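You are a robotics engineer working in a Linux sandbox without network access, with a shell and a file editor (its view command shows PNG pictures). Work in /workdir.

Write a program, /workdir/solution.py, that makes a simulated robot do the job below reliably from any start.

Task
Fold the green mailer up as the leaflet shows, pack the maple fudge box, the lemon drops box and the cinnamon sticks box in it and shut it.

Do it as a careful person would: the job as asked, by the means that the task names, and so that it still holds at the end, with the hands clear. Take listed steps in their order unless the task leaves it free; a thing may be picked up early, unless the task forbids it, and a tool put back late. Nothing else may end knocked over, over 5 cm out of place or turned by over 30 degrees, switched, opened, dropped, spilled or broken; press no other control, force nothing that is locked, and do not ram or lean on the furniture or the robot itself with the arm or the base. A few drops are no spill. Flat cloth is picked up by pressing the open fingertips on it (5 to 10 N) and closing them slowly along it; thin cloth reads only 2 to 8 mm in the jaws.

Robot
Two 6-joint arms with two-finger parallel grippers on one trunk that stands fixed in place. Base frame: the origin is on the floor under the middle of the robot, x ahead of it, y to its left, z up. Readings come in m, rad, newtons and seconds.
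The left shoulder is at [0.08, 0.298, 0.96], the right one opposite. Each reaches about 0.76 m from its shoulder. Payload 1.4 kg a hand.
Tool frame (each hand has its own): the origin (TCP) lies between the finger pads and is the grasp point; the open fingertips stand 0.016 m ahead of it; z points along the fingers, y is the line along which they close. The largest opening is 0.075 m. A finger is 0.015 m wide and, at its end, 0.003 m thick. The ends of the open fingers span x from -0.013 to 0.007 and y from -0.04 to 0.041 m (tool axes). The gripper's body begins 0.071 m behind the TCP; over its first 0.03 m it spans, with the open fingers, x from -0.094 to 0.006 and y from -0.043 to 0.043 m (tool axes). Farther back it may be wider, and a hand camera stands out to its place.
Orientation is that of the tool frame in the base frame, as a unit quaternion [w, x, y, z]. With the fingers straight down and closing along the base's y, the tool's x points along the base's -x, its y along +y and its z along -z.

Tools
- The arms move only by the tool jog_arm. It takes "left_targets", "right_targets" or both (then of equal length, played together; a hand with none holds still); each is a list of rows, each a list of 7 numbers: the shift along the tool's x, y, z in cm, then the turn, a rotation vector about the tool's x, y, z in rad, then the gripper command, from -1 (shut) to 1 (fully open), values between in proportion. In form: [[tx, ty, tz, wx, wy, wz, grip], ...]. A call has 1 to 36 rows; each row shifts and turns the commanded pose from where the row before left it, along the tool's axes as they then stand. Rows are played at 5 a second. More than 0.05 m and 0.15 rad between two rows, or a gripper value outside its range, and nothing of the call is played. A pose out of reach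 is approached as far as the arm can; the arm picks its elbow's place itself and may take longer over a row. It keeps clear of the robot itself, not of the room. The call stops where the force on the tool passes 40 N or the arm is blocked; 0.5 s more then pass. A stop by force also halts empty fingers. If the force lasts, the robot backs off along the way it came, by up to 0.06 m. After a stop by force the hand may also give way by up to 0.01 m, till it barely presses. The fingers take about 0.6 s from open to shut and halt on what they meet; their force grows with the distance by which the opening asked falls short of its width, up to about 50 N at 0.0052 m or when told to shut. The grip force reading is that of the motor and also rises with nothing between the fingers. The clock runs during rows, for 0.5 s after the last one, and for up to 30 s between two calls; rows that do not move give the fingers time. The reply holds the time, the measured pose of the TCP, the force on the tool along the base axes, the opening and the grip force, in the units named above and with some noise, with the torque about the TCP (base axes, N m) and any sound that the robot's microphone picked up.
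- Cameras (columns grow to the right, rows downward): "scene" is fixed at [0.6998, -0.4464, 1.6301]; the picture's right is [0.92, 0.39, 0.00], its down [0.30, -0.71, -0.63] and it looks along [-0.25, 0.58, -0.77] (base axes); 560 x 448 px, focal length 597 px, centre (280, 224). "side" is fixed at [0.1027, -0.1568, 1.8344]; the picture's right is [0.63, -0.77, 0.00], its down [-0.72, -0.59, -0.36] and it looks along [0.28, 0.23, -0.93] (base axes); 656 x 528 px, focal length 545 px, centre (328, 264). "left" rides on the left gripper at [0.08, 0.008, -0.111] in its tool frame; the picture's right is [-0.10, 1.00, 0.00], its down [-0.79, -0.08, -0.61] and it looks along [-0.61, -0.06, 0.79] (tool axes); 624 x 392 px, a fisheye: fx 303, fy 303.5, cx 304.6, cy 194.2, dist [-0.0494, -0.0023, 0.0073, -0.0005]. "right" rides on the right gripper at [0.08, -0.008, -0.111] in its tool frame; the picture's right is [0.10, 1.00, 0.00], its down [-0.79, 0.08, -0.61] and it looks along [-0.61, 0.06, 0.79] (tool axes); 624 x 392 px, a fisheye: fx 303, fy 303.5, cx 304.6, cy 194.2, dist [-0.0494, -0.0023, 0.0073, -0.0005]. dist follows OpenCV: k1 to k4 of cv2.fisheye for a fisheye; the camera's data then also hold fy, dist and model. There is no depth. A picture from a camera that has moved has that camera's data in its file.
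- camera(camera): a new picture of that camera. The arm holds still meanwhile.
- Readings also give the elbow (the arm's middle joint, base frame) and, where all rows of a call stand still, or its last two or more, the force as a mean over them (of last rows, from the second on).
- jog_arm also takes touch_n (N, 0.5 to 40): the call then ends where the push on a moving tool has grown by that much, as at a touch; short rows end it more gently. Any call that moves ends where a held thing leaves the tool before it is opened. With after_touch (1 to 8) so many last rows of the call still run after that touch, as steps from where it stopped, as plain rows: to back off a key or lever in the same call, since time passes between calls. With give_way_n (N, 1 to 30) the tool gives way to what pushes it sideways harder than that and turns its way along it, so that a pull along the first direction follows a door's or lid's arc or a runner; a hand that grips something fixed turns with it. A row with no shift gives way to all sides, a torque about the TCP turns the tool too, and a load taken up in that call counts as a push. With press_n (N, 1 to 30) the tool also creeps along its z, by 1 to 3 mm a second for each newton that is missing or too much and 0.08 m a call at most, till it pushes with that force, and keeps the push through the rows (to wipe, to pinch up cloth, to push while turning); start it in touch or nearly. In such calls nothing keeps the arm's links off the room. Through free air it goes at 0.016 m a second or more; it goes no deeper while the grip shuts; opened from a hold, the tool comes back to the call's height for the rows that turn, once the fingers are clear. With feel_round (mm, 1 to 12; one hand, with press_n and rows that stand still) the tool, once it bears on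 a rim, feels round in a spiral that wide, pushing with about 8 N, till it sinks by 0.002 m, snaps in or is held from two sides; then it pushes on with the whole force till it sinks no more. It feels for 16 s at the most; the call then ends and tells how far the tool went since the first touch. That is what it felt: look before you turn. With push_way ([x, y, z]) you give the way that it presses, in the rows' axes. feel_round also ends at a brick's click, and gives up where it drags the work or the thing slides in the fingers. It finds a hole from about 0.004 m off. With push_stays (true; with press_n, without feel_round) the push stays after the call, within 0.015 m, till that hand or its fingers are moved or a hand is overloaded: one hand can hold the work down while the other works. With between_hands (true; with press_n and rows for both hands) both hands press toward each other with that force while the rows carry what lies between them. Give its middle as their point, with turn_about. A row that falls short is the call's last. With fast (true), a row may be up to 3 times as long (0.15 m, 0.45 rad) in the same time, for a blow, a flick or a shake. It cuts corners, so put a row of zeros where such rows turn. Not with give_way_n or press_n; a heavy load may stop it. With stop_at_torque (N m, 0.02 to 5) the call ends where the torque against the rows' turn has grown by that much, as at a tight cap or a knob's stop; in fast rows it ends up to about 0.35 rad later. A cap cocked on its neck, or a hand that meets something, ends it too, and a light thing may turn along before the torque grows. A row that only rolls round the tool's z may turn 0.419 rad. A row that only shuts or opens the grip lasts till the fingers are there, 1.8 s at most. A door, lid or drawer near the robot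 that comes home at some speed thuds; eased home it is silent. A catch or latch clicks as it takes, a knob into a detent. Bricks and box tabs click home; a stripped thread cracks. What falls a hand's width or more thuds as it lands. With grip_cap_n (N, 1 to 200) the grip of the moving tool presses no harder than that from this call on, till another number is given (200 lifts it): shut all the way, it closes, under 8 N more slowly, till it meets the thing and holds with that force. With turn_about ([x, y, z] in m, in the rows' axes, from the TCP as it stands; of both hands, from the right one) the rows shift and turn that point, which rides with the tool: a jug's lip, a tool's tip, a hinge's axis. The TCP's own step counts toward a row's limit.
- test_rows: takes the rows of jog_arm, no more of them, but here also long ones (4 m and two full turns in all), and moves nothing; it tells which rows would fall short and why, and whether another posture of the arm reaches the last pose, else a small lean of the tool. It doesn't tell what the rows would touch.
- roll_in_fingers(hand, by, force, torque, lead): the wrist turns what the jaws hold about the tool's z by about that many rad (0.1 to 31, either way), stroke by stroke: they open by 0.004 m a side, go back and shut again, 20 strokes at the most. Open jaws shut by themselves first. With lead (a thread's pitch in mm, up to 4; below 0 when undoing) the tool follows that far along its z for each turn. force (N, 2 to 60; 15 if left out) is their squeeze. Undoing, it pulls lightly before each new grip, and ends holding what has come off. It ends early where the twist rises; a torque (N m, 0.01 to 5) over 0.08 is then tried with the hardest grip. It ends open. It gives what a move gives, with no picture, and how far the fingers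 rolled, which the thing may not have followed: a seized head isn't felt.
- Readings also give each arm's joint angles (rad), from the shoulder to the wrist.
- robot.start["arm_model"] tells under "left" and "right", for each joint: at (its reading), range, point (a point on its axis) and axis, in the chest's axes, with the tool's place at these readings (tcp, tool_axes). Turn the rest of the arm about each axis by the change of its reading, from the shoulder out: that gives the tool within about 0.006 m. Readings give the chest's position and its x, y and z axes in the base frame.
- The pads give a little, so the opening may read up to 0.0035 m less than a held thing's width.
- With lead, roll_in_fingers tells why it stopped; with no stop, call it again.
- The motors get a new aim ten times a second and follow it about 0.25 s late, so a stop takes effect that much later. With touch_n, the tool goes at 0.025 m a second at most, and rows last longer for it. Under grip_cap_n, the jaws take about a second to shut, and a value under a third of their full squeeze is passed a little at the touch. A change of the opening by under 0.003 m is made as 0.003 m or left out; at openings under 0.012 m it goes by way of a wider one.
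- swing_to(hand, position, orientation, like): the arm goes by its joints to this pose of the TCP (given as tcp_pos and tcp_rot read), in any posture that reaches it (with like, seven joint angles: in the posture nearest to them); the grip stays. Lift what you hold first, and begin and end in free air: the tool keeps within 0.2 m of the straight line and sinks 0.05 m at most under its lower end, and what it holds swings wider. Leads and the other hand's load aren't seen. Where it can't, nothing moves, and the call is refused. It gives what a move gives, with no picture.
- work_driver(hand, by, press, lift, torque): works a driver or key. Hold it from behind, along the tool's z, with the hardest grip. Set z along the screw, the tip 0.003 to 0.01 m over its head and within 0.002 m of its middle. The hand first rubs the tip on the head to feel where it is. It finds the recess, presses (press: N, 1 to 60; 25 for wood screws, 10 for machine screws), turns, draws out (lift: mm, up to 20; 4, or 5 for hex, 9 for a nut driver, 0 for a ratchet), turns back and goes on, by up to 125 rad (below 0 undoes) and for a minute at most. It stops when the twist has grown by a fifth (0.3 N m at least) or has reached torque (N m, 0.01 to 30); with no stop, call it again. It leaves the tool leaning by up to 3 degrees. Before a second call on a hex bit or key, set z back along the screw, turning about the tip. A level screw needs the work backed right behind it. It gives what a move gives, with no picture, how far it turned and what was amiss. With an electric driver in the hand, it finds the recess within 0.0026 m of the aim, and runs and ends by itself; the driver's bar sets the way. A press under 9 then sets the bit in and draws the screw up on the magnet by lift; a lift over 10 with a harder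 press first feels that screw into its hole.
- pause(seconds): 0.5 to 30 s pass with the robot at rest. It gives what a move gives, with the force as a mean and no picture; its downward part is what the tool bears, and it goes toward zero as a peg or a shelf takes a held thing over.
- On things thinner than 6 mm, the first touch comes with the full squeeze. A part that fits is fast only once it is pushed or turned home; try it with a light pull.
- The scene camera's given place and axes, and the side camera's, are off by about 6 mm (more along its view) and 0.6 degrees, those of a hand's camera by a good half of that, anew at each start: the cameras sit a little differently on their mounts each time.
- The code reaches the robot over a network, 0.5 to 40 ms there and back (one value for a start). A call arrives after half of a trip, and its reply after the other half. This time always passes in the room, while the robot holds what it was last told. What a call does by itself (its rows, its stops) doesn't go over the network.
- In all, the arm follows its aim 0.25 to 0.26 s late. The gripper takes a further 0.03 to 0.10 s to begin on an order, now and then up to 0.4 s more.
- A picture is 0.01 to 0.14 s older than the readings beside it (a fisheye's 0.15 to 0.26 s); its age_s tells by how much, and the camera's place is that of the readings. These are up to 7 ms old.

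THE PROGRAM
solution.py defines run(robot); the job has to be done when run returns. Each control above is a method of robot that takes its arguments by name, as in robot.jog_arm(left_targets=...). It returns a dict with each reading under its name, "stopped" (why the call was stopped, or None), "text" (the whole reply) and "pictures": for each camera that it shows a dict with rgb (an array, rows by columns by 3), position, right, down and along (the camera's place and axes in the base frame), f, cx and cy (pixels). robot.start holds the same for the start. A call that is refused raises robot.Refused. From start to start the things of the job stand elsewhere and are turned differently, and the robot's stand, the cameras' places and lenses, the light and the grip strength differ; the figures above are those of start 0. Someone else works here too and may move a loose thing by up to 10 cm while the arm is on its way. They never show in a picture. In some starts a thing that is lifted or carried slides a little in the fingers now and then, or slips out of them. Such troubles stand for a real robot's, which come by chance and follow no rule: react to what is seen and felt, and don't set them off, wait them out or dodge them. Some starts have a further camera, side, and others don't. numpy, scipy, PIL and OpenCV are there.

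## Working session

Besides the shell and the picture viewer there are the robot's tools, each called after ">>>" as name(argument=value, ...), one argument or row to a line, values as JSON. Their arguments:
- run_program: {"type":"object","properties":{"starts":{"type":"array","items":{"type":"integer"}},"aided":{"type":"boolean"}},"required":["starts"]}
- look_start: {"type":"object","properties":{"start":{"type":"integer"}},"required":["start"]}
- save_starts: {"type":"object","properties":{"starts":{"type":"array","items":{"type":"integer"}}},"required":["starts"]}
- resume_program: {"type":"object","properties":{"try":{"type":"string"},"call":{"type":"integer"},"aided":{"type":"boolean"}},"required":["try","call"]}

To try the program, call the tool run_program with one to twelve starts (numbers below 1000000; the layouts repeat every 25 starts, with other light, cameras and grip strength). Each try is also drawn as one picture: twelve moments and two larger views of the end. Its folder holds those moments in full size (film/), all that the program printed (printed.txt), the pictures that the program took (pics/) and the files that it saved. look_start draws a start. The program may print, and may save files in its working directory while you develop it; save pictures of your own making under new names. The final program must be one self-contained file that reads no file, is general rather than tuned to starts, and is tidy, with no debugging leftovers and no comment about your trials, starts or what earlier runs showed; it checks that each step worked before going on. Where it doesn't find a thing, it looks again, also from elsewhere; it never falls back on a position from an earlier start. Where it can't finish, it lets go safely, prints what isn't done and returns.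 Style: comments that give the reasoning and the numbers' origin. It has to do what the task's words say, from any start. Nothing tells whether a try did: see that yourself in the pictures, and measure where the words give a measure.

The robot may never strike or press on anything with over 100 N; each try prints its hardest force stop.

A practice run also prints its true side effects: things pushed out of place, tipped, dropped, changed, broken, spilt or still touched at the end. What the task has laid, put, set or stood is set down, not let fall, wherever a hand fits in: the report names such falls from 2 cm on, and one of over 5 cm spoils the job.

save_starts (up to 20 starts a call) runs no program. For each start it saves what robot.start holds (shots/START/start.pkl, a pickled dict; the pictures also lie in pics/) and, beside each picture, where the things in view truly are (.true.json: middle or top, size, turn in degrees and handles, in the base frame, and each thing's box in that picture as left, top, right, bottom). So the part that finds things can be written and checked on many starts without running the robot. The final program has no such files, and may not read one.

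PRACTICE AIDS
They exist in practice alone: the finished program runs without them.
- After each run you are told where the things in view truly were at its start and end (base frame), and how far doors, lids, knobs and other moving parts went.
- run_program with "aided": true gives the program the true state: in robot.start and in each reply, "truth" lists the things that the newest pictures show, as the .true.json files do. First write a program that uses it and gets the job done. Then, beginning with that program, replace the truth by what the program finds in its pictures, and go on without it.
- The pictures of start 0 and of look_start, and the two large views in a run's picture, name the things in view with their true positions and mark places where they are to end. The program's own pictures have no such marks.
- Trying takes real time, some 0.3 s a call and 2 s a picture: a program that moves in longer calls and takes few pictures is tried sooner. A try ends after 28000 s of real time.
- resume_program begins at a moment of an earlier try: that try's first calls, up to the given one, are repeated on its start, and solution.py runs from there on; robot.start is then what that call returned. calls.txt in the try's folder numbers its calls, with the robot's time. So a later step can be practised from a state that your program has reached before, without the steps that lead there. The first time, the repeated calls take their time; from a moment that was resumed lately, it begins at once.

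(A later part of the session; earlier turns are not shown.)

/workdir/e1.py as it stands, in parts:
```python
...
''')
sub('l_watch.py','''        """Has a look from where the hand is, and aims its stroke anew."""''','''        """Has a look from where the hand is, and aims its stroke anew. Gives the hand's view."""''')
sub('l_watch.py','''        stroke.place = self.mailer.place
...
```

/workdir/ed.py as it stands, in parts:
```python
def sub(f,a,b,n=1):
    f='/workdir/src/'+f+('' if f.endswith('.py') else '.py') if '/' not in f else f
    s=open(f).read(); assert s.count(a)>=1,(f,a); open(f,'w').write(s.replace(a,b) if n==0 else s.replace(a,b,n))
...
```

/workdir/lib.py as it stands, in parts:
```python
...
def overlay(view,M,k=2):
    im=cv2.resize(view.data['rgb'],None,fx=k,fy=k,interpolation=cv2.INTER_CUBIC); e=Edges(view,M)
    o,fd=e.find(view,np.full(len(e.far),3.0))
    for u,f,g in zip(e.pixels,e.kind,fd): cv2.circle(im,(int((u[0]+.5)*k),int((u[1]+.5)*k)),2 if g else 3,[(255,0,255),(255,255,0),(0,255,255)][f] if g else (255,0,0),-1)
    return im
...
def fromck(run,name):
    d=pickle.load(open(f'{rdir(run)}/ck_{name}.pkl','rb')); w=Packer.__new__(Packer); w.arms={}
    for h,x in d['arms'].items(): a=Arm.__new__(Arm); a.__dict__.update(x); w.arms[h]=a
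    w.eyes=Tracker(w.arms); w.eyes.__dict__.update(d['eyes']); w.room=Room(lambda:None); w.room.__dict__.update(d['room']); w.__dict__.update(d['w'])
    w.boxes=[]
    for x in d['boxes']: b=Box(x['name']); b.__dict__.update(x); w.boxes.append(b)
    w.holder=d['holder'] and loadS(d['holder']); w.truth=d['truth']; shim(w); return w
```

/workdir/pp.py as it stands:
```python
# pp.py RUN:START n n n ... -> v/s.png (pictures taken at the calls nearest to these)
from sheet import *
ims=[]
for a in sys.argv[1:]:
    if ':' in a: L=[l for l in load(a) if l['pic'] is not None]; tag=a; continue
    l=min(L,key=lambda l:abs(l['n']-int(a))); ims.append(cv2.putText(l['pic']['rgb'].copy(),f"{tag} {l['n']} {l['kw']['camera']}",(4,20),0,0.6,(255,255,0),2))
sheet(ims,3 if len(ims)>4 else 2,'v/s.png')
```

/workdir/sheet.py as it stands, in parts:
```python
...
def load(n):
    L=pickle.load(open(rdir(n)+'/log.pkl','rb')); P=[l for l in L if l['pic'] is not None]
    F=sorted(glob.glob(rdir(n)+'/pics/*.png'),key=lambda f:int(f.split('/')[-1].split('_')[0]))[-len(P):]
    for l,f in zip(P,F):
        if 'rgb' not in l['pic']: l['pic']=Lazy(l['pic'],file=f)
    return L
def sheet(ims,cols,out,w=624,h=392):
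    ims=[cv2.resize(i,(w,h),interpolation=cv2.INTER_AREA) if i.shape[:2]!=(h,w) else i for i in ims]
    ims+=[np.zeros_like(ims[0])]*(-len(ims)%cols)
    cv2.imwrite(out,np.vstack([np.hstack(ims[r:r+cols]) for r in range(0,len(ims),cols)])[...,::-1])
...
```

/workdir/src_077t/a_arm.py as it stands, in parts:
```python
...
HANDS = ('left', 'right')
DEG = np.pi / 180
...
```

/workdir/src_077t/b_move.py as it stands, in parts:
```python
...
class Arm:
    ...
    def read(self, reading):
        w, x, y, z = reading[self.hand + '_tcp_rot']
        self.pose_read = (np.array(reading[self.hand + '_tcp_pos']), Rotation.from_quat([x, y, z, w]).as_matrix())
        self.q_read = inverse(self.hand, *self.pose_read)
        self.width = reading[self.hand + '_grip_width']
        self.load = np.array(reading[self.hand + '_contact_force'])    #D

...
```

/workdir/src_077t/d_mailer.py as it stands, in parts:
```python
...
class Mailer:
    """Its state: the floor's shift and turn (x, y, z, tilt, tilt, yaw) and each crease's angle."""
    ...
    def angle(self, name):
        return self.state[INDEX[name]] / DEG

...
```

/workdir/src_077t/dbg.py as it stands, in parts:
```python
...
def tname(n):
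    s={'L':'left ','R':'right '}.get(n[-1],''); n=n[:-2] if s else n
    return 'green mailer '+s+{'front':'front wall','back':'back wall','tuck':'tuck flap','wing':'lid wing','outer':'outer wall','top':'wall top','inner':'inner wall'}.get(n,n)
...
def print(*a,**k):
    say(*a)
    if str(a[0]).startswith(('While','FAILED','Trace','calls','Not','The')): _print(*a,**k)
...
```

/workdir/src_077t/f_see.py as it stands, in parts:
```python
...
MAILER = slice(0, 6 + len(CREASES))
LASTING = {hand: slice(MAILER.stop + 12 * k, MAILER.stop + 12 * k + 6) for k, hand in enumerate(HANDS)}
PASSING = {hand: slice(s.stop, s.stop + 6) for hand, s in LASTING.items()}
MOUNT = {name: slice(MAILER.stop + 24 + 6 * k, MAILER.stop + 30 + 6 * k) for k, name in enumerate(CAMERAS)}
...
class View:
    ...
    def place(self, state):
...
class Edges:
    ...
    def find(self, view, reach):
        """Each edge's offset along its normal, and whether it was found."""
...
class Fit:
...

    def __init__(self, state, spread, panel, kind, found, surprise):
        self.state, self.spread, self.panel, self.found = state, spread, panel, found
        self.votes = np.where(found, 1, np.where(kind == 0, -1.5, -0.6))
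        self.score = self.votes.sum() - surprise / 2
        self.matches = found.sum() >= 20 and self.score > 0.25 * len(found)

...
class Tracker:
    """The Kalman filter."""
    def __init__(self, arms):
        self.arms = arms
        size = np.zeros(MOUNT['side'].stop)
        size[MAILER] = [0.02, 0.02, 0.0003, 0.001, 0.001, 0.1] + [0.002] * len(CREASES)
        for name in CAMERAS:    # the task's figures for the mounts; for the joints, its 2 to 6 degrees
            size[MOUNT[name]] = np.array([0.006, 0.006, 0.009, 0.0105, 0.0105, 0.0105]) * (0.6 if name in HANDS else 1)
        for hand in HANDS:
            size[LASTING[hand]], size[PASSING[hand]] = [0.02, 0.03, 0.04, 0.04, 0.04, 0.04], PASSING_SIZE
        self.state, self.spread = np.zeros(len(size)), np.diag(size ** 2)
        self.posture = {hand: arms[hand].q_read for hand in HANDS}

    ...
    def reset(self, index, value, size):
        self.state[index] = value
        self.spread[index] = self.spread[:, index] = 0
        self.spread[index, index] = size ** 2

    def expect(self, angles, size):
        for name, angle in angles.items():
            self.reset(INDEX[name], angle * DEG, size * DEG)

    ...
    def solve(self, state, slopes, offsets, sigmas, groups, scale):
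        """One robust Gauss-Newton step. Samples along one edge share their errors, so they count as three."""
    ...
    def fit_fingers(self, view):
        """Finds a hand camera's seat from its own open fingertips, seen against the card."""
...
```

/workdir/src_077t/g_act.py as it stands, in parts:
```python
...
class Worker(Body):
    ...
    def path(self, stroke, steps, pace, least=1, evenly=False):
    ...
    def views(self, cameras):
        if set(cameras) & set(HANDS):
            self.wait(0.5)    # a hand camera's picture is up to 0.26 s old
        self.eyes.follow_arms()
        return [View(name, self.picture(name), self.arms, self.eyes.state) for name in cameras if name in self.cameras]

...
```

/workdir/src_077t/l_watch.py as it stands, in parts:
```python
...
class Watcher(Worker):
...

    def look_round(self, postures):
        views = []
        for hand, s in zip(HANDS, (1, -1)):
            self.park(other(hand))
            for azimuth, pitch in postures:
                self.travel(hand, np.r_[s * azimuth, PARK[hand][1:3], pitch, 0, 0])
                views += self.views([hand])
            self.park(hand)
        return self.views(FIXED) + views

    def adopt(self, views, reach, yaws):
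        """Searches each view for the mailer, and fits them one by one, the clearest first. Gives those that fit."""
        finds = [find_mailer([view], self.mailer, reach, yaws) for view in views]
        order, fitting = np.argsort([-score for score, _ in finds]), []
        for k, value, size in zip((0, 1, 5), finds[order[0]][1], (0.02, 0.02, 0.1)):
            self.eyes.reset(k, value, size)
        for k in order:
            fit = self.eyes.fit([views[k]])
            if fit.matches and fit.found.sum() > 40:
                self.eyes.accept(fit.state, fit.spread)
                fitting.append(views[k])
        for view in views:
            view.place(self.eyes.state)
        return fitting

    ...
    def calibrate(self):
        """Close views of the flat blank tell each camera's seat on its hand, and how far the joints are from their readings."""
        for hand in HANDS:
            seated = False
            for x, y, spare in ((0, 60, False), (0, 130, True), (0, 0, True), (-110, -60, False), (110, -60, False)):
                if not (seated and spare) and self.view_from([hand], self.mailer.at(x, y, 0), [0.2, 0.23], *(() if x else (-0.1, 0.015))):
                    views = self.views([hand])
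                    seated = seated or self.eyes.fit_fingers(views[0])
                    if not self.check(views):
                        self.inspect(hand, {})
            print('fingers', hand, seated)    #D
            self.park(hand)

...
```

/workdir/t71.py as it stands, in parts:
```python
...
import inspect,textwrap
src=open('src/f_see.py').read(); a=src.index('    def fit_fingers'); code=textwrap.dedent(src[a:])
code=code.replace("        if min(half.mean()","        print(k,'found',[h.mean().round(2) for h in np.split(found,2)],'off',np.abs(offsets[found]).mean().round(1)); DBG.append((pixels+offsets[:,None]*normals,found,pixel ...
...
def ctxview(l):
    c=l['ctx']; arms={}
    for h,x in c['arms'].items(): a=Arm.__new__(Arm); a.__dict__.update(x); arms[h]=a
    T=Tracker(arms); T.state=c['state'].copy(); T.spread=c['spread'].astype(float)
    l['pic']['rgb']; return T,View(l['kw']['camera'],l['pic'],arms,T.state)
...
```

View /workdir/v/s.png

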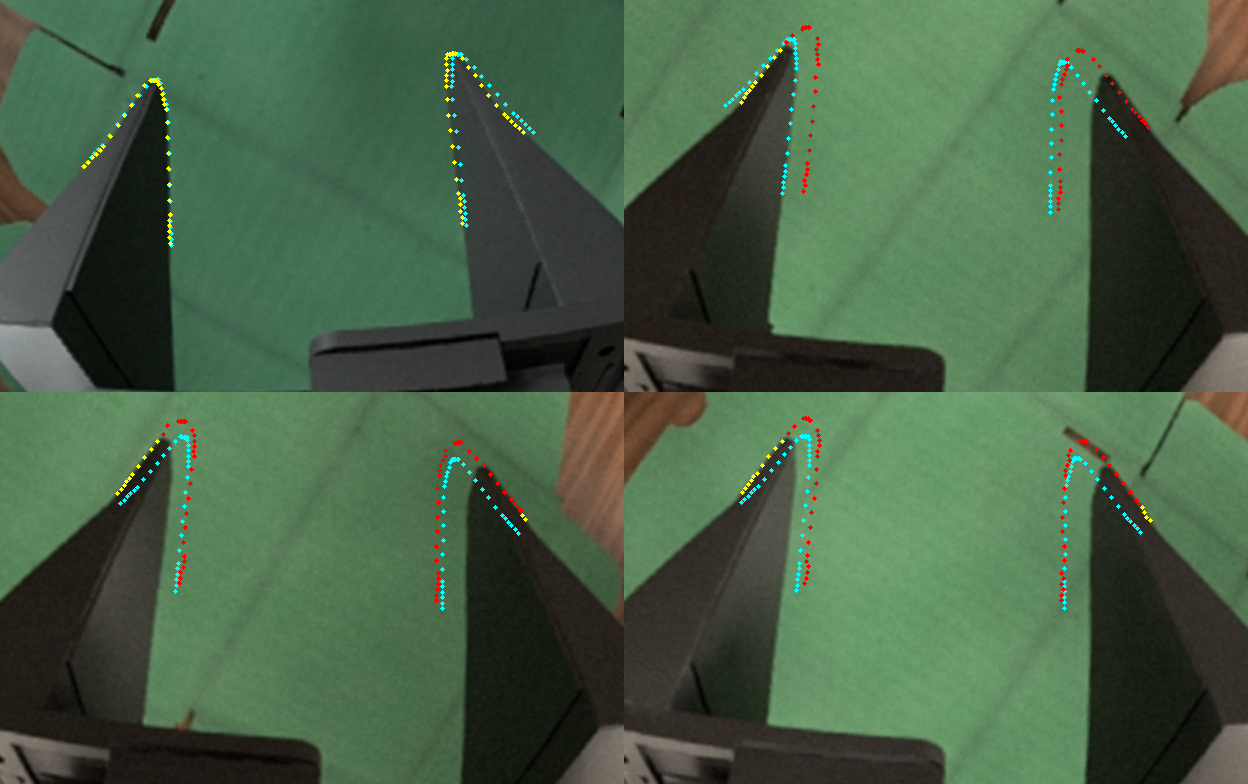

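```bash
cd /workdir && cat > t72.py <<'E'
import sys
from t71 import *
def views_of(run):
    L=[l for l in load(run) if l['pic'] is not None and l['ctx']['by'][1]=='survey' or l['pic'] is not None and l['ctx']['by'][0]=='look_round' and l['n']<40]
    return L
run=sys.argv[1]; L=views_of(run); w=fromck(run,'survey'); V=[]
_fit=Tracker.fit
def fit(s,views,rounds=7):
    f=_fit(s,views,rounds); d=f.state-s.state; n=views[0].name
    print(views[0].n,n,'match',f.matches,f.found.sum(),len(f.found),'surprise',round(d@np.linalg.solve(s.spread,d),1),'mount',(f.state[MOUNT[n]]*1000).round(0),'place',f.state[[0,1,5]].round(3), (f.state[LASTING[n]]*1000).round(0) if n in HANDS else '')
    if f.matches: ims.append(cv2.putText(cv2.resize(ov(views[0],f.state),(624,392)),f'{views[0].n} {n}',(4,20),0,0.6,(255,255,0),2))
    return f
def ov(v,st): v.place(st); return overlay(v,Mailer(st[MAILER]),1)
Tracker.fit=fit
w.eyes.reset(0,0.4,0.4)
for l in L:
    T,v=ctxview(l); v.n=l['n']; V.append(v)
print([(v.n,v.name) for v in V])
k=len(V)//2 if len(V)>7 else len(V)
for part in (V[:k],V)[:1+(k<len(V))]:
    print('--'); ims=[]
    for v in part: v.place(w.eyes.state)
    w.adopt(part,0.45,np.arange(-180,180,8)*DEG)
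sheet(ims,3,'v/s.png',520,327)
E
OMP_NUM_THREADS=1 python t72.py 78:109
```

```text
[(4, 'left'), (7, 'left'), (11, 'right'), (14, 'right'), (16, 'scene'), (17, 'side'), (20, 'left'), (23, 'left'), (27, 'right'), (30, 'right'), (32, 'scene'), (33, 'side')]
--
17 side match True 305 306 surprise 1.0 mount [-1 0 3 -3 8 -3] place [0.322 0.042 -1.432] 
7 left match True 222 225 surprise 1.6 mount [0 1 -1 0 0 1] place [0.322 0.041 -1.431] [-1 -6 -12 16 34 -25]
16 scene match True 214 214 surprise 1.7 mount [-2 -4 -6 4 -5 -2] place [0.32 0.041 -1.432] 
14 right match True 214 226 surprise 2.0 mount [1 -1 0 -1 -1 0] place [0.322 0.04 -1.43] [-1 -11 -4 -29 -24 -25]
4 left match True 96 98 surprise 12.4 mount [1 -1 -3 1 0 0] place [0.313 0.042 -1.431] [1 -21 0 22 25 -27]
11 right match True 28 28 surprise 4.0 mount [2 -1 1 -1 -1 -1] place [0.316 0.045 -1.42] [8 -9 -4 -27 -21 -26]
--
17 side match True 305 306 surprise 0.0 mount [3 0 4 -1 12 -5] place [0.313 0.042 -1.431] 
33 side match True 304 306 surprise 0.1 mount [3 0 4 -2 12 -6] place [0.313 0.042 -1.431] 
7 left match True 222 225 surprise 0.5 mount [1 0 -3 1 0 0] place [0.313 0.042 -1.431] [0 -22 0 22 27 -25]
14 right match True 214 225 surprise 0.1 mount [3 -1 -1 -1 -1 -1] place [0.313 0.042 -1.431] [8 -23 4 -20 -26 -35]
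16 scene match True 214 214 surprise 0.1 mount [2 -3 -8 3 -2 -7] place [0.313 0.042 -1.431] 
32 scene match True 196 197 surprise 0.1 mount [2 -3 -8 3 -2 -7] place [0.313 0.042 -1.431] 
23 left match True 21 24 surprise 18.0 mount [4 -5 13 6 -1 -3] place [0.313 0.042 -1.429] [-14 -50 -29 74 37 -13]
30 right match True 48 49 surprise 25.3 mount [2 6 -21 -4 1 2] place [0.311 0.04 -1.435] [14 -5 54 -85 -34 -43]
4 left match True 96 98 surprise 0.7 mount [1 -1 -3 1 0 0] place [0.311 0.04 -1.435] [-2 -23 1 21 24 -28]
11 right match True 28 28 surprise 13.1 mount [-2 8 -19 -6 1 3] place [0.316 0.044 -1.421] [36 14 47 -95 -41 -49]
20 left match False 0 0 surprise 0.0 mount [1 -1 -3 1 0 0] place [0.311 0.04 -1.435] [-2 -23 1 21 24 -28]
27 right match False 0 0 surprise 0.0 mount [2 6 -21 -4 1 2] place [0.311 0.04 -1.435] [13 -4 54 -86 -34 -43]
```

```bash
cd /workdir && python - <<'E'
from ed import *
sub('f_see.py',"""        self.state, self.spread, self.panel, self.found = state, spread, panel, found
""","""        self.state, self.spread, self.panel, self.found, self.surprise = state, spread, panel, found, surprise
""")
sub('l_watch.py',"""            if fit.matches and fit.found.sum() > 40:
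""","""            if fit.matches and fit.found.sum() > 40 + 3 * fit.surprise:    # a mere corner of the blank must not change much
""")
sub('f_see.py',"""        self.state, self.spread = np.zeros(len(size)), np.diag(size ** 2)
""","""        self.state, self.spread, self.sizes = np.zeros(len(size)), np.diag(size ** 2), size
""")
sub('f_see.py',"""    def expect(self, angles, size):
""","""    def forget(self, hand):
        \"\"\"Drops all that has been learnt about an arm and its camera.\"\"\"
        for index in np.r_[LASTING[hand], PASSING[hand], MOUNT[hand]]:
            self.reset(index, 0, self.sizes[index])

    def expect(self, angles, size):
""")
sub('l_watch.py',"""                    seated = seated or self.eyes.fit_fingers(views[0])
""","""                    seated = seated or self.eyes.fit_fingers(views[0])
                    if spare and not seated:    # the far views may have misled the filter
                        self.eyes.forget(hand)
                        seated = self.eyes.fit_fingers(views[0])
""")
E
cat > t73.py <<'E'
from t71 import *
for l in load('78:109'):
    if l['pic'] is not None and l['n']==49:
        T,v=ctxview(l); T.forget('right'); print(T.fit_fingers(v),T.state[MOUNT['right']]*1000); f=T.fit([v]); print(f.matches,f.found.sum(),len(f.found),f.surprise,f.state[MOUNT['right']]*1000,f.state[LASTING['right']]*1000,f.state[:2])
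E
OMP_NUM_THREADS=1 python t73.py; sh nn.sh 78:104 A zz 130 | cut -c1-200 | grep -v " arc: \|look " | head -120
```

```text
True [-3.354 0.09465 3.304 -3.285 -1.358 0.1846]
True 117 126 3.0484361591167635 [-3.61 -0.1365 3.345 -4.805 0.3336 0.8446] [17.68 -8.704 15.6 -32.01 -22.59 -28.66] [0.3165 0.04423]
CKPT A call 191 clock 303.0 wall 398
relocate [(['right'], 0.321, -0.041, -110, False)]
  201 hold: off [-2 1 1] w 2.3 F [6 -2 3]  moved [3 4 0]
  202 slid: off [-3 3 0] w 2.3 F [-5 1 1]  moved [-44 -94 -1]
  203 slid: off [-1 2 0] w 2.3 F [-6 2 -1] front=66 moved [-43 -94 -1]
   210 see0 607/625 [] [-4 4 0]  | 
CKPT A0 call 210 clock 352.2 wall 483
--- inner L pinch left 12
  221 touch: off [-1 -1 1] w 75.0 F [1 -3 7] Ft [0 -4 0]  moved [2 5 0]
  KEY 222 every row is in reach 
press 18
felt 0.2
  225 shut: off [-2 -2 -1] w 69.1 F [0 0 23] Ft [0 -4 0]  moved [0 4 0]
  226 rolled: off [-2 1 -1] w 68.9 F [-1 -3 19] Ft [-1 -4 0] innerL=7 moved [0 4 0]
  227 rolled: off [-1 1 0] w 68.7 F [-1 -3 17] Ft [-1 -4 0] topL=2 innerL=14 moved [0 4 0]
  228 rolled: off [-1 2 1] w 64.7 F [-2 -4 12] Ft [-2 -4 0] topL=5 innerL=27 moved [1 5 0]
  229 rolled: off [0 2 1] w 64.5 F [-2 -5 13] Ft [-3 -5 0] innerL=47 moved [1 5 0]
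  230 rolled: off [0 2 1] w 64.5 F [-3 -5 12] Ft [-3 -5 0] topL=3 moved [1 5 0]
   236 see0 396/402 ['inner L 22'] [-3 5 0]  | topL=-1 innerL=23
CKPT A1 call 236 clock 396.9 wall 532
--- back pinch_ear left 9
  244 touch: off [-1 1 0] w 75.0 F [0 0 4]  moved [4 5 0]
  KEY 245 every row is in reach 
press 18
felt 0.0
  248 shut: off [0 2 -2] w 67.4 F [-1 -2 19]  moved [3 6 0]
  249 rolled: off [0 2 -2] w 63.2 F [0 5 16] back=7 beL=5 moved [4 5 0]
  250 rolled: off [0 1 -2] w 63.0 F [1 4 12] back=14 moved [4 5 0]
  251 rolled: off [0 1 -1] w 63.0 F [1 4 8] back=30 moved [4 5 0]
  252 rolled: off [0 -2 -2] w 63.0 F [-1 -3 16] back=48 moved [3 4 0]
  253 rolled: off [0 -1 -2] w 63.0 F [-1 -3 16]  moved [3 4 0]
   259 see0 406/425 ['back 19'] [-3 4 0]  | back=19 beL=0 TILT19
CKPT A2 call 259 clock 431.4 wall 581
  266 hold: off [-2 1 -3] w 69.7 F [1 1 25] topL=-6 innerL=7 moved [3 2 0]
--- back swing right 11
  271 grip: off [-1 1 -1] w 2.1 F [3 6 -1] back=17 wingR=19 moved [4 3 0]
  297 peak4: off [-1 -3 1] w 2.1 F [7 -10 12] Ft [-15 7 -21] back~125 lid=-19 wingR=-15 moved [3 -7 -2]
   304 see0 375/418 ['back 68'] [-4 4 0] innerL:4>-0 beR:0>-13 | back~69 lid=-9 wingR=-3
CKPT A3 call 304 clock 491.0 wall 678
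relocate [(['left'], 0.343, -0.047, -105, False)]
  314 hold: off [-4 7 3] w 2.3 F [-2 -5 1] front=90 back=63 topL=-1 innerL=12 moved [-3 11 -1]
  315 slid: off [-5 6 4] w 2.3 F [-5 -5 1]  TILT2 moved [-2 53 9]
  316 slid: off [-4 4 4] w 2.3 F [-3 0 0]  TILT2 moved [-2 52 9]
  317 slid: off [-1 1 4] w 2.3 F [-2 1 1]  TILT2 moved [0 51 9]
   324 see0 368/402 [] [-3 4 0]  | front=67
  332 hold: off [1 0 -1] w 70.1 F [1 2 23] topR=-6 innerR=7 moved [3 4 0]
--- back swing_over left 2
  337 grip: off [2 -10 1] rot [-3 -1 0] w 2.1 F [-1 -2 4] back=39 lid=50 wingL=3 outerR=-4 moved [3 14 -2]
  364 peak7: off [-2 2 -7] w 2.1 F [-6 4 7] Ft [6 -6 0] back~161 lid=-67 beL=-75 beR=-75 moved [3 14 -3]
   371 see0 446/496 ['back 91'] [-4 4 0] beR:-42>-30 innerR:5>-0 | back~92 lid=-31 beL=-42 beR=-42
CKPT A4 call 371 clock 594.4 wall 819
--- front push_over left 11
  401 peak5: off [-3 -2 -1] F [-2 -11 16] Ft [1 10 -14] front=154 feL=-47 feR=-47 moved [4 7 -1]
   408 see0 352/396 ?? ['front 93'] [-3 4 0] feR:-32>-40 beR:-42>-31 innerR:4>-0 | front=93 feL=-32 feR=-32
   411 see1 350/397 ?? ['front 93'] [-3 4 0] feR:-32>-41 beR:-42>-31 innerR:4>-1 | 
   414 see2 331/377 ?? ['front 93'] [-3 4 0] beR:-42>-31 innerR:4>-1 | 
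CKPT A5 call 414 clock 644.3 wall 894
--- back ear L push left -7
  443 peak3: off [0 0 0] w 25.6 F [0 -1 0]  moved [3 4 0]
   450 see0 452/501 ['back ear L 86'] [-3 6 0] innerR:6>-1 | beL=84
CKPT A6 call 450 clock 690.5 wall 955
--- front ear L push left 4
  477 peak3: off [0 3 0] F [-1 4 1] front=78 feL=140 moved [5 4 0]
   484 see0 456/567 ?? ['front ear L 80'] [-3 6 0] front:77>93 innerR:6>-1 | feL=83
   487 see1 463/578 ?? ['front ear L 80'] [-3 5 0] front:77>93 innerR:6>-1 | 
   490 see2 494/607 ?? ['front ear L 80'] [-3 5 0] innerR:6>-1 | 
CKPT A7 call 490 clock 735.2 wall 1023
--- back nudge left 0
  502 nudged: off [0 4 2] F [-1 3 1]  moved [4 4 0]
   507 see0 446/552 ['back 83'] [-3 4 0] innerR:5>-1 | back=84 lid=-38 wingL=-2
--- back nudge left 6
  519 nudged: off [1 5 2] F [-1 2 1] Ft [0 3 1]  moved [3 5 0]
   524 see0 447/551 ['back 83'] [-3 5 0] innerR:5>-1 | back=83 lid=-37 wingL=-2
--- back nudge left 5
  535 nudged: off [-1 4 1] F [-2 7 3] Ft [1 6 2]  moved [4 5 0]
   540 see0 410/488 ['back 92'] [-4 4 0] innerR:4>-1 | lid=-31 wingL=1
CKPT A8 call 540 clock 784.2 wall 1110
CKPT A9 call 540 clock 784.2 wall 1110
--- outer L roll_strip left 3
table -0.0003
  595 shut: off [-2 2 1] w 8.8 F [-4 -3 3] Ft [2 4 -1] topL=64 innerL=116 moved [2 3 0]
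  597 light True g 23.5: off [-2 0 1] w 9.0 F [-3 -2 3] Ft [2 4 -1] topL=61 innerL=119 moved [2 3 0]
  lag left 87 [-0.02 0.2 0.05 -0.21 -0.04 0.01]
Stopped: stopped in row 1 (left hand): the force on the tool passed its limit a
  606 down27 clicks 0 g 24.2: off [-2 2 -4] w 9.2 F [-2 -2 3] topL=64 innerL=116 moved [2 4 0]
  609 rock: off [-3 1 -3] w 14.3 F [-4 -4 6] topL=59 innerL=120 moved [2 4 0]
  610 shut: off [-2 0 -5] w 8.6 F [2 6 0] outerR=2 TILT2 moved [2 4 0]
  612 light False g 20.8: off [-2 1 -7] w 8.8 F [-3 1 -1]  moved [2 4 0]
  620 down27 clicks 0 g 22.7: off [-2 -1 -14] w 9.2 F [-6 -5 31] Ft [2 -2 -15] topL=61 innerL=118 outerR=0 moved [2 4 0]
  623 rock: off [-2 1 1] w 13.9 F [-6 -6 7] topL=59 innerL=120 moved [3 5 0]
  624 shut: off [-2 1 -6] w 8.6 F [2 6 -2] outerR=2 TILT2 moved [3 5 0]
  626 light True g 20.9: off [-1 2 -7] w 8.8 F [-3 0 0]  moved [3 5 0]
  634 down27 clicks 0 g 22.4: off [-2 -1 -14] w 9.2 F [-7 -6 29] Ft [2 -3 -14] topL=61 innerL=119 outerR=0 moved [3 5 0]
  637 rock: off [-3 2 1] w 14.3 F [-8 -7 7] topL=59 innerL=121 moved [3 5 0]
  638 shut: off [-2 1 -7] w 8.6 F [2 5 -1] outerR=2 TILT2 moved [3 5 0]
  640 light False g 22.3: off [-2 1 -8] w 8.6 F [-3 0 0]  moved [3 5 0]
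  648 down27 clicks 0 g 24.7: off [-2 -1 -15] w 9.0 F [-5 -2 25] Ft [2 -4 -10] topL=61 innerL=118 outerR=0 moved [3 5 0]
  651 rock: off [-3 1 0] w 14.7 F [-6 -5 7] topL=59 innerL=121 moved [3 5 0]
  652 shut: off [-2 1 -8] w 8.4 F [2 7 -1]  TILT2 moved [3 5 0]
  654 light True g 24.7: off [-1 1 -8] w 8.6 F [-3 -1 0] outerR=2 TILT2 moved [3 5 0]
  662 down27 clicks 0 g 27.3: off [-2 -2 -18] w 9.0 F [-7 -3 16] Ft [3 -3 -4] topL=62 innerL=118 outerR=0 moved [3 5 0]
  665 rock: off [-3 0 -1] w 14.1 F [-7 -6 7] topL=59 innerL=121 moved [3 5 0]
  666 shut: off [-2 -1 -9] w 8.4 F [2 6 -3] outerR=2 TILT3 moved [3 5 0]
  668 light False g 24.7: off [-1 0 -9] w 8.6 F [-1 2 0]  TILT2 moved [3 5 0]
  676 down27 clicks 0 g 27.7: off [-3 -2 -19] w 9.0 F [-5 -5 16] Ft [5 3 -2] topL=61 innerL=118 outerR=0 moved [3 4 0]
While folding the outer L: the inner wall has not gone home.
   684 see0 393/448 ['outer L 50'] [-2 5 0] beL:84>88 innerL:72>62 innerR:6>1 | lid~-33 feL=83 beL=84 outerL=52 topL=36 innerL=72 outerR=-1
--- outer L roll_strip left 12
  711 shut: off [1 2 2] w 8.4 F [-1 -2 1] Ft [-2 -1 3] topL=60 TILT2 moved [4 3 0]
  713 light True g 24.5: off [1 1 1] w 8.6 F [-1 -6 -1] Ft [-2 -1 3]  TILT2 moved [4 3 0]
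  721 down27 clicks 0 g 26.0: off [-1 -1 -11] w 9.0 F [-2 -2 30] Ft [-1 -1 -15] topL=62 innerL=118 outerR=0 innerR=4 moved [4 3 0]
  724 rock: off [0 -1 -2] w 13.0 F [-4 -7 6] topL=59 innerL=121 moved [4 3 0]
```

```bash
cd /workdir && sed -n 1,95p src/k_folds.py; grep -n "def nudge_jobs" -A22 src/h_jobs.py; grep -n "def ear_jobs" -A25 src/h_jobs.py; grep "see[0-9]" runs/078_start104/notes.txt | sed -n 16,60p | cut -c1-170
```

```text
# --------------------------------------------------- the folds, in their order
class Fold:
    """The work on one crease: its strokes, how they are played, the angles that they leave and the least that will do."""

    def __init__(self, name, least, act, jobs, result, holds=None, hands=HANDS, locks=False, easing=0):
        self.name, self.least, self.act, self.jobs = name, least, act, jobs
        self.result, self.holds, self.hands, self.locks = result, holds, hands, locks
        self.easing = easing    # degrees less will do with each try: pictures tell an angle no better than that

    def done(self, mailer, tries):
        return mailer.angle(self.name) >= self.least - self.easing * tries


def strip_holds(m):
    return hold_jobs(m, -1) + hold_jobs(m, 1)


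def strip_pinch(side):
    strip = [f'{part} {side}' for part in ('inner', 'top', 'outer')]
    return Fold(strip[0], 12, 'pinch', lambda m: pinch_jobs(m, strip[0], [(SIDES[side] * 171.5, 0)], (*strip, 'table')), {strip[0]: 22})


def both_ears(wall, angle):
    return {f'{wall} ear {side}': angle for side in SIDES}


def ear_folds(side, holds, hand):
    return [Fold(name, 78, 'push', lambda m, name=name: ear_jobs(m, name, 152), {name: 87}, holds, [hand])
            for name in (f'back ear {side}', f'front ear {side}')]


def strip_fold(side, holds, hand):
    result = {f'outer {side}': 90, f'top {side}': 79, f'inner {side}': 101, f'front ear {side}': 90, f'back ear {side}': 90, 'front': 89, 'back': 89}
    return Fold(f'outer {side}', 85, 'roll_strip', lambda m: strip_jobs(m, side), result, holds, [hand], locks=True)


def wing_fold(side, hand):
    """Under 92 degrees, a wing comes down on top of the side wall."""
    return Fold('wing ' + side, 92, 'push', lambda m: wing_jobs(m, side, 158), {'wing ' + side: 98}, handle_jobs, [hand])


BESIDE_FRONT = ('front ear L', 'front ear R', 'outer L', 'outer R', 'floor', 'front', 'table')
BESIDE_BACK = ('back ear L', 'back ear R', 'wing L', 'wing R', 'outer L', 'outer R', 'back', 'table')
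# A wall is first raised by an ear: there, both fingertips find an edge.
FRONT = [Fold('front', 12, 'pinch_ear', lambda m: pinch_jobs(m, 'front', [(-105, -55), (105, -55)], BESIDE_FRONT), {'front': 20}),
         Fold('front', 55, 'raise_front', lambda m: pinch_jobs(m, 'front', [(x, -57.5) for x in (-70, -30, 30, 70)], BESIDE_FRONT, True), {'front': 73}),
         strip_pinch('R')]
# The strips' ends are pinched up early, while nothing stands in the hand's way; the right one then also
# clears the boxes' board. Where a wall is folded nearly flat, its ears meet the side strips and are bent back.
WALLS = [strip_pinch('L'),
         Fold('back', 12, 'pinch_ear', lambda m: pinch_jobs(m, 'back', [(-108, 55), (108, 55)], BESIDE_BACK), {'back': 19}),
         Fold('back', 50, 'swing', lambda m: back_jobs(m, 128), {'back': 66, 'lid': 0}, strip_holds),
         Fold('back', 84, 'swing_over', lambda m: lid_jobs(m, 154), {'back': 91, 'lid': -31, **both_ears('back', -39)}, strip_holds, ['left']),
         Fold('front', 84, 'push_over', lambda m: front_jobs(m, 155), {'front': 93, **both_ears('front', -37)}, strip_holds, ['left']),
         *ear_folds('L', strip_holds, 'left'),
         *(Fold(wall, 86, 'nudge', lambda m, wall=wall: nudge_jobs(m, wall), {wall: 91}, strip_holds, ['left'], easing=1.5) for wall in ('back', 'front')),
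         strip_fold('L', strip_holds, 'left')]
RIGHT_SIDE = [*ear_folds('R', side_wall_jobs, 'right'), strip_fold('R', side_wall_jobs, 'right')]
# The tuck flap is only half folded: its spring is what holds the lid shut.
LID = [Fold('tuck', 55, 'swing', lambda m: tuck_jobs(m, 118), {'tuck': 69, 'lid': -38}, handle_jobs),
       wing_fold('L', 'left'), wing_fold('R', 'right'),
       Fold('lid', 85, 'shut', shut_jobs, {'lid': 91, 'tuck': 90, 'wing L': 95, 'wing R': 95})]


# ---------------------------------------------------------- where to work
GRAZE = 0.006    # the room's blocks are this much larger than the things, so a way may cut into them that far


class Ways:
    """The mailer's cheapest ways to all places of a grid round it; the closer a way passes anything, the more it costs."""

    def __init__(self, room, mailer, handles, turning, tilted):
        half = np.array([26, 26, 30 * turning])
        self.cells = np.indices(2 * half + 1).reshape(3, -1).T - half
        self.places, self.start = mailer.place + self.cells * [0.01, 0.01, 4 * DEG], len(self.cells) // 2
        middles, (gap, level) = self.places[:, :2], np.full((2, len(self.cells)), -9.0)
        reach = cdist(middles, [base[:2] for base in BASE.values()]).min(1)
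        near = (reach < 0.5) & (middles[:, 0] > 0.19) & (np.linalg.norm(middles - room.cleared[:2], axis=1) < 0.26)
        near &= np.abs(self.places[:, 2] + np.pi / 3) < max(1.3, abs(mailer.yaw + np.pi / 3) + 0.01)    # the lid stays on the far side
        near |= np.abs(self.cells[:, :2]).max(1) < 11 * (not near[self.start])    # someone may have pushed it out of these bounds
        for part in np.array_split(np.flatnonzero(near), 20):
            level[part] = room.fits(mailer, self.places[part])
            gap[part] = room.fits(mailer, self.places[part], True) if tilted else level[part]
        if handles:    # close to the trunk, no hand has room at a wall; that hardly depends on y
            row, held = near & (self.cells[:, 1] == 0) & (middles[:, 0] < 0.36), np.ones(len(gap), bool)
            held[row] = np.max([job.rank(room.bare(), hand, self.places[row]).max(1) for job in handles for hand in HANDS], 0) > -1
            gap[~held.reshape(2 * half + 1).all(1, keepdims=True).repeat(2 * half[1] + 1, 1).ravel()] = -9
        free = gap > min(-GRAZE, gap[self.start] - 0.002)
        nodes, toll = np.flatnonzero(free), 1 + (np.maximum(0.024 - gap, 0) / 0.005) ** 2    # pictures place things within some 0.01 m
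        steps = np.array(list(itertools.product((-1, 0, 1), repeat=3)))
        cells = self.cells[nodes, None] + steps
        a, b = np.repeat(nodes, len(steps)), np.ravel_multi_index((cells + half).reshape(-1, 3).T, 2 * half + 1, mode='clip')
        length = 0.01 * np.linalg.norm(self.cells[a] - self.cells[b], axis=1)
158:def nudge_jobs(m, wall):
159-    """Brings a wall back against the stop that its ears make, from wherever friction has left it."""
160-    if wall == 'front':
161-        name, spot, axes = wall, (-60, -112), hand_axes([0.05, 0.1, -1], X)
162-        states = [{wall: a} for a in (m.angle(wall) - 14, 88, 99)]
163-    else:
164-        name, spot, axes = 'wing L', (-130, 185), hand_axes([0.3, 0.1, -0.95], [0.6, -0.8, 0.1])
165-        states = [{wall: a, 'lid': m.angle('lid') + b} for a, b in ((m.angle(wall) - 8, -5), (88, 4), (91, 22))]
166-    start, *arc = (pushing(m.bent(state), name, *spot, swing=axes) for state in states)
167-    start = start.but(mailer=m, touch=())
168-    return [Job([start.but(back=0.04), start, *arc, start, start.but(back=0.04)], LEANS, SHUT_TIP, 0.008 * Rotation.from_matrix(LEANS).magnitude())]
169-
170-
171-# A strip's way up and over: the outer wall's angle, that of top and inner wall together, the spot on
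172-# the inner wall that the one finger pushes (mm), the opening and the hand's lean. The top's crease only
173-# gives before the inner wall's if the push comes close to both. A fingertip does not slide that way
174-# under load, so the strip is raised once, let back to where it stays, and taken anew lower down.
175-# At the end the hand leans inward: leaning outward, its pad would bear on the wall's top, with no lever.
176-STRIP_WAY = ((12, 40, 220, 0, 42), (28, 44, 215, 0, 38), (58, 44, 213, 0, 34), (88, 42, 212, 0, 30),
177-             (66, 32, 212, 0, 34), (44, 22, 210, 0, 42), (44, 22, 188, 0, 42), (62, 34, 188, 0.03, 32), (80, 38, 188, 0.06, 16),
178-             (91, 48, 188, FULL_OPEN, 5), (91, 75, 192, FULL_OPEN, 0), (91, 100, 201, FULL_OPEN, 0), (90, 125, 210, FULL_OPEN, 0),
179-             (89, 140, 215, 0.06, 0), (89, 158, 212, 0.048, -2), (90, 176, 208, 0.036, -3), (90, 180, 205, WALL, -3))
180-
142:def ear_jobs(m, name, peak):
143-    """At first an ear is pushed low down: a higher push tips its wall in, and the ear then jams on the flat strip."""
144-    s, touch = SIDES[name[-1]], ('floor', 'table', 'outer ' + name[-1])
145-    m = m.bent({name: min(m.angle(name), -38)})    # as its wall's fold left it; a second push comes the same way
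146-    if name.startswith('front'):
147-        keys = [(-50, 85, [-0.3, 0, -0.95]), (-10, 67, [-0.45, 0.3, -0.84]), (60, 67, [-0.55, 0.3, -0.78]), (110, 88, [-0.62, 0.1, -0.78]),
148-                (150, 88, [-0.65, -0.13, -0.75])]
149-        return [push_job(m, name, peak, [(a, s * 129, -y, hand_axes(along, s * X, s)) for a, y, along in keys], 20, 0.0, touch)]
150-    # the wing hangs over a back ear: one finger of the open hand reaches in under it
151-    keys = [(-50, 85, [-0.54, -0.11, -0.83], [-0.72, -0.42, 0.53]), (-10, 67, [-0.38, -0.15, -0.91], [-0.88, -0.22, 0.4]),
152-            (60, 67, [-0.38, -0.1, -0.92], [-0.88, -0.22, 0.4]), (110, 88, [-0.32, 0.3, -0.9], [-0.8, -0.58, 0.1]),
153-            (150, 88, [-0.26, 0.59, -0.77], [-0.65, -0.69, -0.31])]
154-    openings = 0.05, 0.05, 0.05, 0.038, 0.026
155-    return [push_job(m, name, peak, [(a, s * 129, y, hand_axes(along, camera, s)) for a, y, along, camera in keys], 20, openings, touch)]
156-
157-
158-def nudge_jobs(m, wall):
159-    """Brings a wall back against the stop that its ears make, from wherever friction has left it."""
160-    if wall == 'front':
161-        name, spot, axes = wall, (-60, -112), hand_axes([0.05, 0.1, -1], X)
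162-        states = [{wall: a} for a in (m.angle(wall) - 14, 88, 99)]
163-    else:
164-        name, spot, axes = 'wing L', (-130, 185), hand_axes([0.3, 0.1, -0.95], [0.6, -0.8, 0.1])
165-        states = [{wall: a, 'lid': m.angle('lid') + b} for a, b in ((m.angle(wall) - 8, -5), (88, 4), (91, 22))]
166-    start, *arc = (pushing(m.bent(state), name, *spot, swing=axes) for state in states)
167-    start = start.but(mailer=m, touch=())
   450 see0 452/501 ['back ear L 86'] [-3 6 0] innerR:6>-1 | beL=84
   484 see0 456/567 ?? ['front ear L 80'] [-3 6 0] front:77>93 innerR:6>-1 | feL=83
   487 see1 463/578 ?? ['front ear L 80'] [-3 5 0] front:77>93 innerR:6>-1 | 
   490 see2 494/607 ?? ['front ear L 80'] [-3 5 0] innerR:6>-1 | 
   507 see0 446/552 ['back 83'] [-3 4 0] innerR:5>-1 | back=84 lid=-38 wingL=-2
   524 see0 447/551 ['back 83'] [-3 5 0] innerR:5>-1 | back=83 lid=-37 wingL=-2
   540 see0 410/488 ['back 92'] [-4 4 0] innerR:4>-1 | lid=-31 wingL=1
   684 see0 393/448 ['outer L 50'] [-2 5 0] beL:84>88 innerL:72>62 innerR:6>1 | lid~-33 feL=83 beL=84 outerL=52 topL=36 innerL=72 outerR=-1
   799 see0 133/437 NO ?? ['outer L 55'] [13 -9 -7] front:84>90 feL:90>83 outerL:90>55 innerL:113>59 outerR:-6>-1 innerR:20>1 | topL=56 innerL=113 outerR=-6 topR=1 innerR
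   804 see1 396/494 ['outer L 50'] [-2 5 0] innerL:73>61 innerR:5>1 | feL=83 beL=84 outerL=52 topL=35 innerL=73 outerR=-1 topR=-5 innerR=5
   920 see0 193/518 NO ?? ['outer L 79'] [13 -6 -7] front:85>97 outerL:90>79 outerR:-6>-1 innerR:20>1 | topL=55 innerL=113 outerR=-6 topR=1 innerR=20 TILT15
   925 see1 433/532 ['outer L 51'] [-2 5 0] innerL:73>61 innerR:5>1 | feL=83 beL=84 outerL=52 topL=36 innerL=73 outerR=-1 topR=-5 innerR=5
   1040 see0 182/508 NO ?? ['outer L 60'] [-3 -4 0] front:85>93 back:85>91 feL:90>84 outerL:90>60 innerL:113>54 feR:-31>-26 outerR:-7>-3 innerR:20>-1 | topL=56 innerL=113
   1045 see1 432/521 ['outer L 51'] [-2 5 0] innerL:73>61 innerR:5>1 | feL=83 beL=84 outerL=52 topL=36 innerL=73 outerR=-1 topR=-5 innerR=5
   1160 see0 195/513 NO ?? ['outer L 90'] [14 -4 -7] front:85>95 beL:90>76 innerL:113>81 outerR:-7>-0 innerR:21>1 | topL=55 innerL=113 outerR=-7 topR=1 innerR=21 TILT15
   1165 see1 450/541 ['outer L 50'] [-3 5 0] innerL:73>61 innerR:6>1 | feL=83 beL=84 outerL=52 topL=35 innerL=73 outerR=-1 topR=-5 innerR=6
   1281 see0 170/494 NO ?? ['outer L 61'] [-2 -1 0] front:85>100 back:85>90 outerL:90>61 innerL:113>53 outerR:-7>-1 innerR:21>1 | topL=55 innerL=113 outerR=-7 topR=1 inne
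   1286 see1 380/459 ['outer L 51'] [-3 5 0] innerL:73>61 innerR:5>1 | feL=83 beL=84 outerL=52 topL=35 innerL=73 outerR=-1 topR=-5 innerR=5
   1401 see0 142/457 NO ?? ['outer L 54'] [9 -6 -5] front:85>99 feL:89>85 outerL:90>54 innerL:113>51 outerR:-7>0 innerR:21>1 | topL=55 innerL=113 outerR=-7 topR=1 innerR=
   1406 see1 454/545 ['outer L 50'] [-2 4 0] innerL:73>62 innerR:5>1 | feL=83 beL=84 outerL=52 topL=35 innerL=73 outerR=-1 topR=-5 innerR=5
   1521 see0 169/503 NO ?? ['outer L 77'] [5 -9 -4] front:85>102 feL:89>84 outerL:90>77 innerL:113>12 feR:-30>-39 outerR:-8>-1 innerR:22>1 | topL=54 innerL=113 outerR=-8 
   1526 see1 435/529 ['outer L 49'] [-2 5 0] feL:83>88 beL:84>91 innerL:73>29 innerR:6>1 | feL=83 beL=84 outerL=52 topL=35 innerL=73 outerR=-1 topR=-5 innerR=6
   1641 see0 189/549 NO ?? ['outer L 81'] [15 -3 -7] front:85>96 outerL:90>81 outerR:-9>1 innerR:22>4 | topL=55 innerL=113 outerR=-9 topR=1 innerR=22 TILT14
   1646 see1 456/548 ['outer L 49'] [-2 4 0] feL:83>88 beL:84>91 innerL:73>48 innerR:5>1 | feL=83 beL=84 outerL=52 topL=35 innerL=73 outerR=-1 topR=-5 innerR=5
   1761 see0 177/533 NO ?? ['outer L 76'] [8 -7 -5] front:85>95 outerL:90>76 innerL:113>21 outerR:-9>-1 innerR:22>1 | topL=54 innerL=113 outerR=-9 topR=1 innerR=22 TILT14
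   1766 see1 401/488 ['outer L 50'] [-2 5 0] beL:84>90 innerL:73>54 innerR:5>1 | feL=83 beL=84 outerL=52 topL=35 innerL=73 outerR=-1 topR=-5 innerR=5
   1882 see0 137/464 NO ?? ['outer L 75'] [5 -11 -4] outerL:90>75 innerL:113>80 feR:-30>-40 outerR:-9>-1 innerR:22>1 | topL=54 innerL=113 outerR=-9 topR=1 innerR=22 TILT1
   1887 see1 469/551 ['outer L 50'] [-2 5 0] innerL:73>54 innerR:6>1 | feL=83 beL=84 outerL=52 topL=35 innerL=73 outerR=-1 topR=-5 innerR=6
   2002 see0 180/517 NO ?? ['outer L 89'] [14 -2 -7] front:85>98 beL:89>77 innerL:113>93 outerR:-10>2 innerR:22>6 | topL=54 innerL=113 beR=-41 outerR=-10 topR=1 innerR=22
   2007 see1 473/546 ['outer L 49'] [-2 5 0] innerL:73>55 innerR:6>1 | feL=83 beL=84 outerL=52 topL=35 innerL=73 outerR=-1 topR=-5 innerR=6
```

```bash
cd /workdir && python pp.py 78:104 481 482 484 487 490 540
```

```text
(no output)
```

View /workdir/v/s.png

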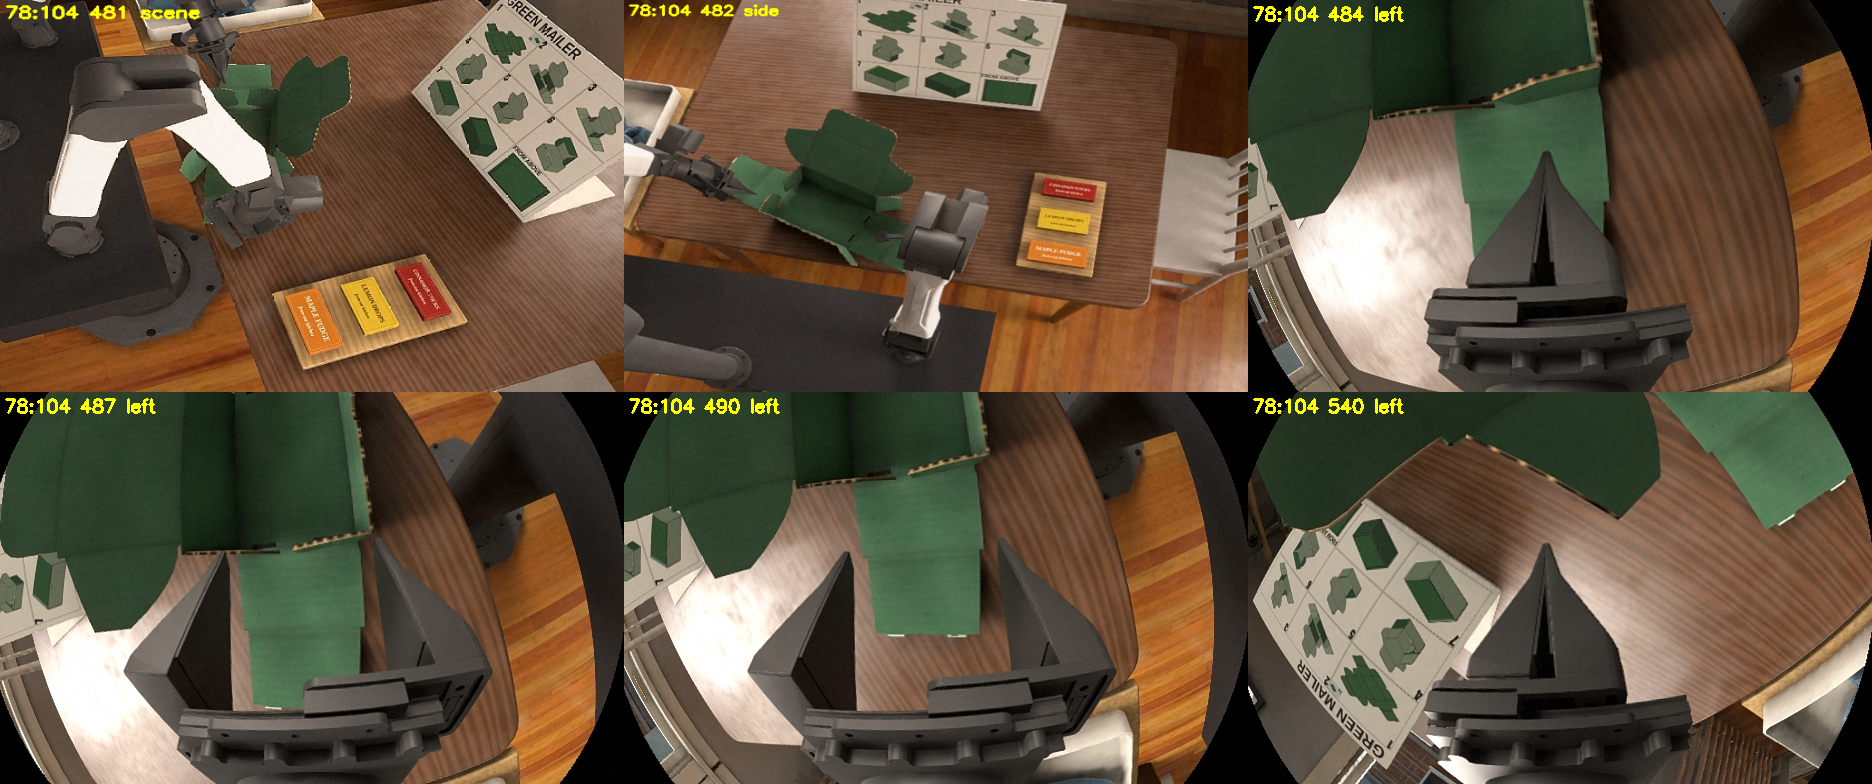

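```bash
cd /workdir && cat lat.sh; cat > t74.py <<'E'
from lib import *
import glob,re,os
for d in sorted(glob.glob('runs/07[5678]_start*')):
    out=[]
    for ck in ('A5','A7','A9','B0','B2'):
        f=f'{d}/ck_{ck}.pkl'
        if not os.path.exists(f): out.append(' '*13); continue
        x=pickle.load(open(f,'rb')); t=x['truth']; m=Mailer(x['eyes']['state'][MAILER])
        g=lambda n:t.get(tname(n),{}).get('now',0)
        out.append(f"{g('front'):3.0f}/{m.angle('front'):3.0f} {g('back'):3.0f}/{m.angle('back'):3.0f}")
    N=open(d+'/notes.txt').read(); tr=[]
    for s in 'LR':
        k=N.find(f'--- outer {s}')
        if k<0: continue
        e=N.find('CKPT',k); part=N[k:e if e>0 else None]; tr.append(f"{s}{len(re.findall('light ',part))}")
    print(d[5:].replace('start',''),' | '.join(out),*tr,'nudges',len(re.findall('--- back nudge',N)),len(re.findall('--- front nudge',N)))
E
OMP_NUM_THREADS=1 python t74.py
```

```text
for d in runs/$1_*; do echo ${d#runs/} $(grep -E "^--- outer|^ +[0-9]+ (down[0-9]+ clicks|rock|shut: .* w (9|8|1[0-9]|2[0-9])\.)|^Stopped" $d/notes.txt | sed -E 's/^--- outer (.).*/| \1/; s/ +[0-9]+ down([0-9]+) clicks ([0-9]) g ([0-9]+).*/d\1c\2g\3/; s/ +[0-9]+ rock.*/rock/; s/ +[0-9]+ shut.* w ([0-9.]+).*/w\1/; s/^Stopped.*/!/'); done
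075_79               |               |               |               |  89/ 89  90/ 90 R0 nudges 0 0Traceback (most recent call last):
  File "/workdir/t74.py", line 11, in <module>
    N=open(d+'/notes.txt').read(); tr=[]
      ~~~~^^^^^^^^^^^^^^^^
FileNotFoundError: [Errno 2] No such file or directory: 'runs/076_start60/notes.txt'
```

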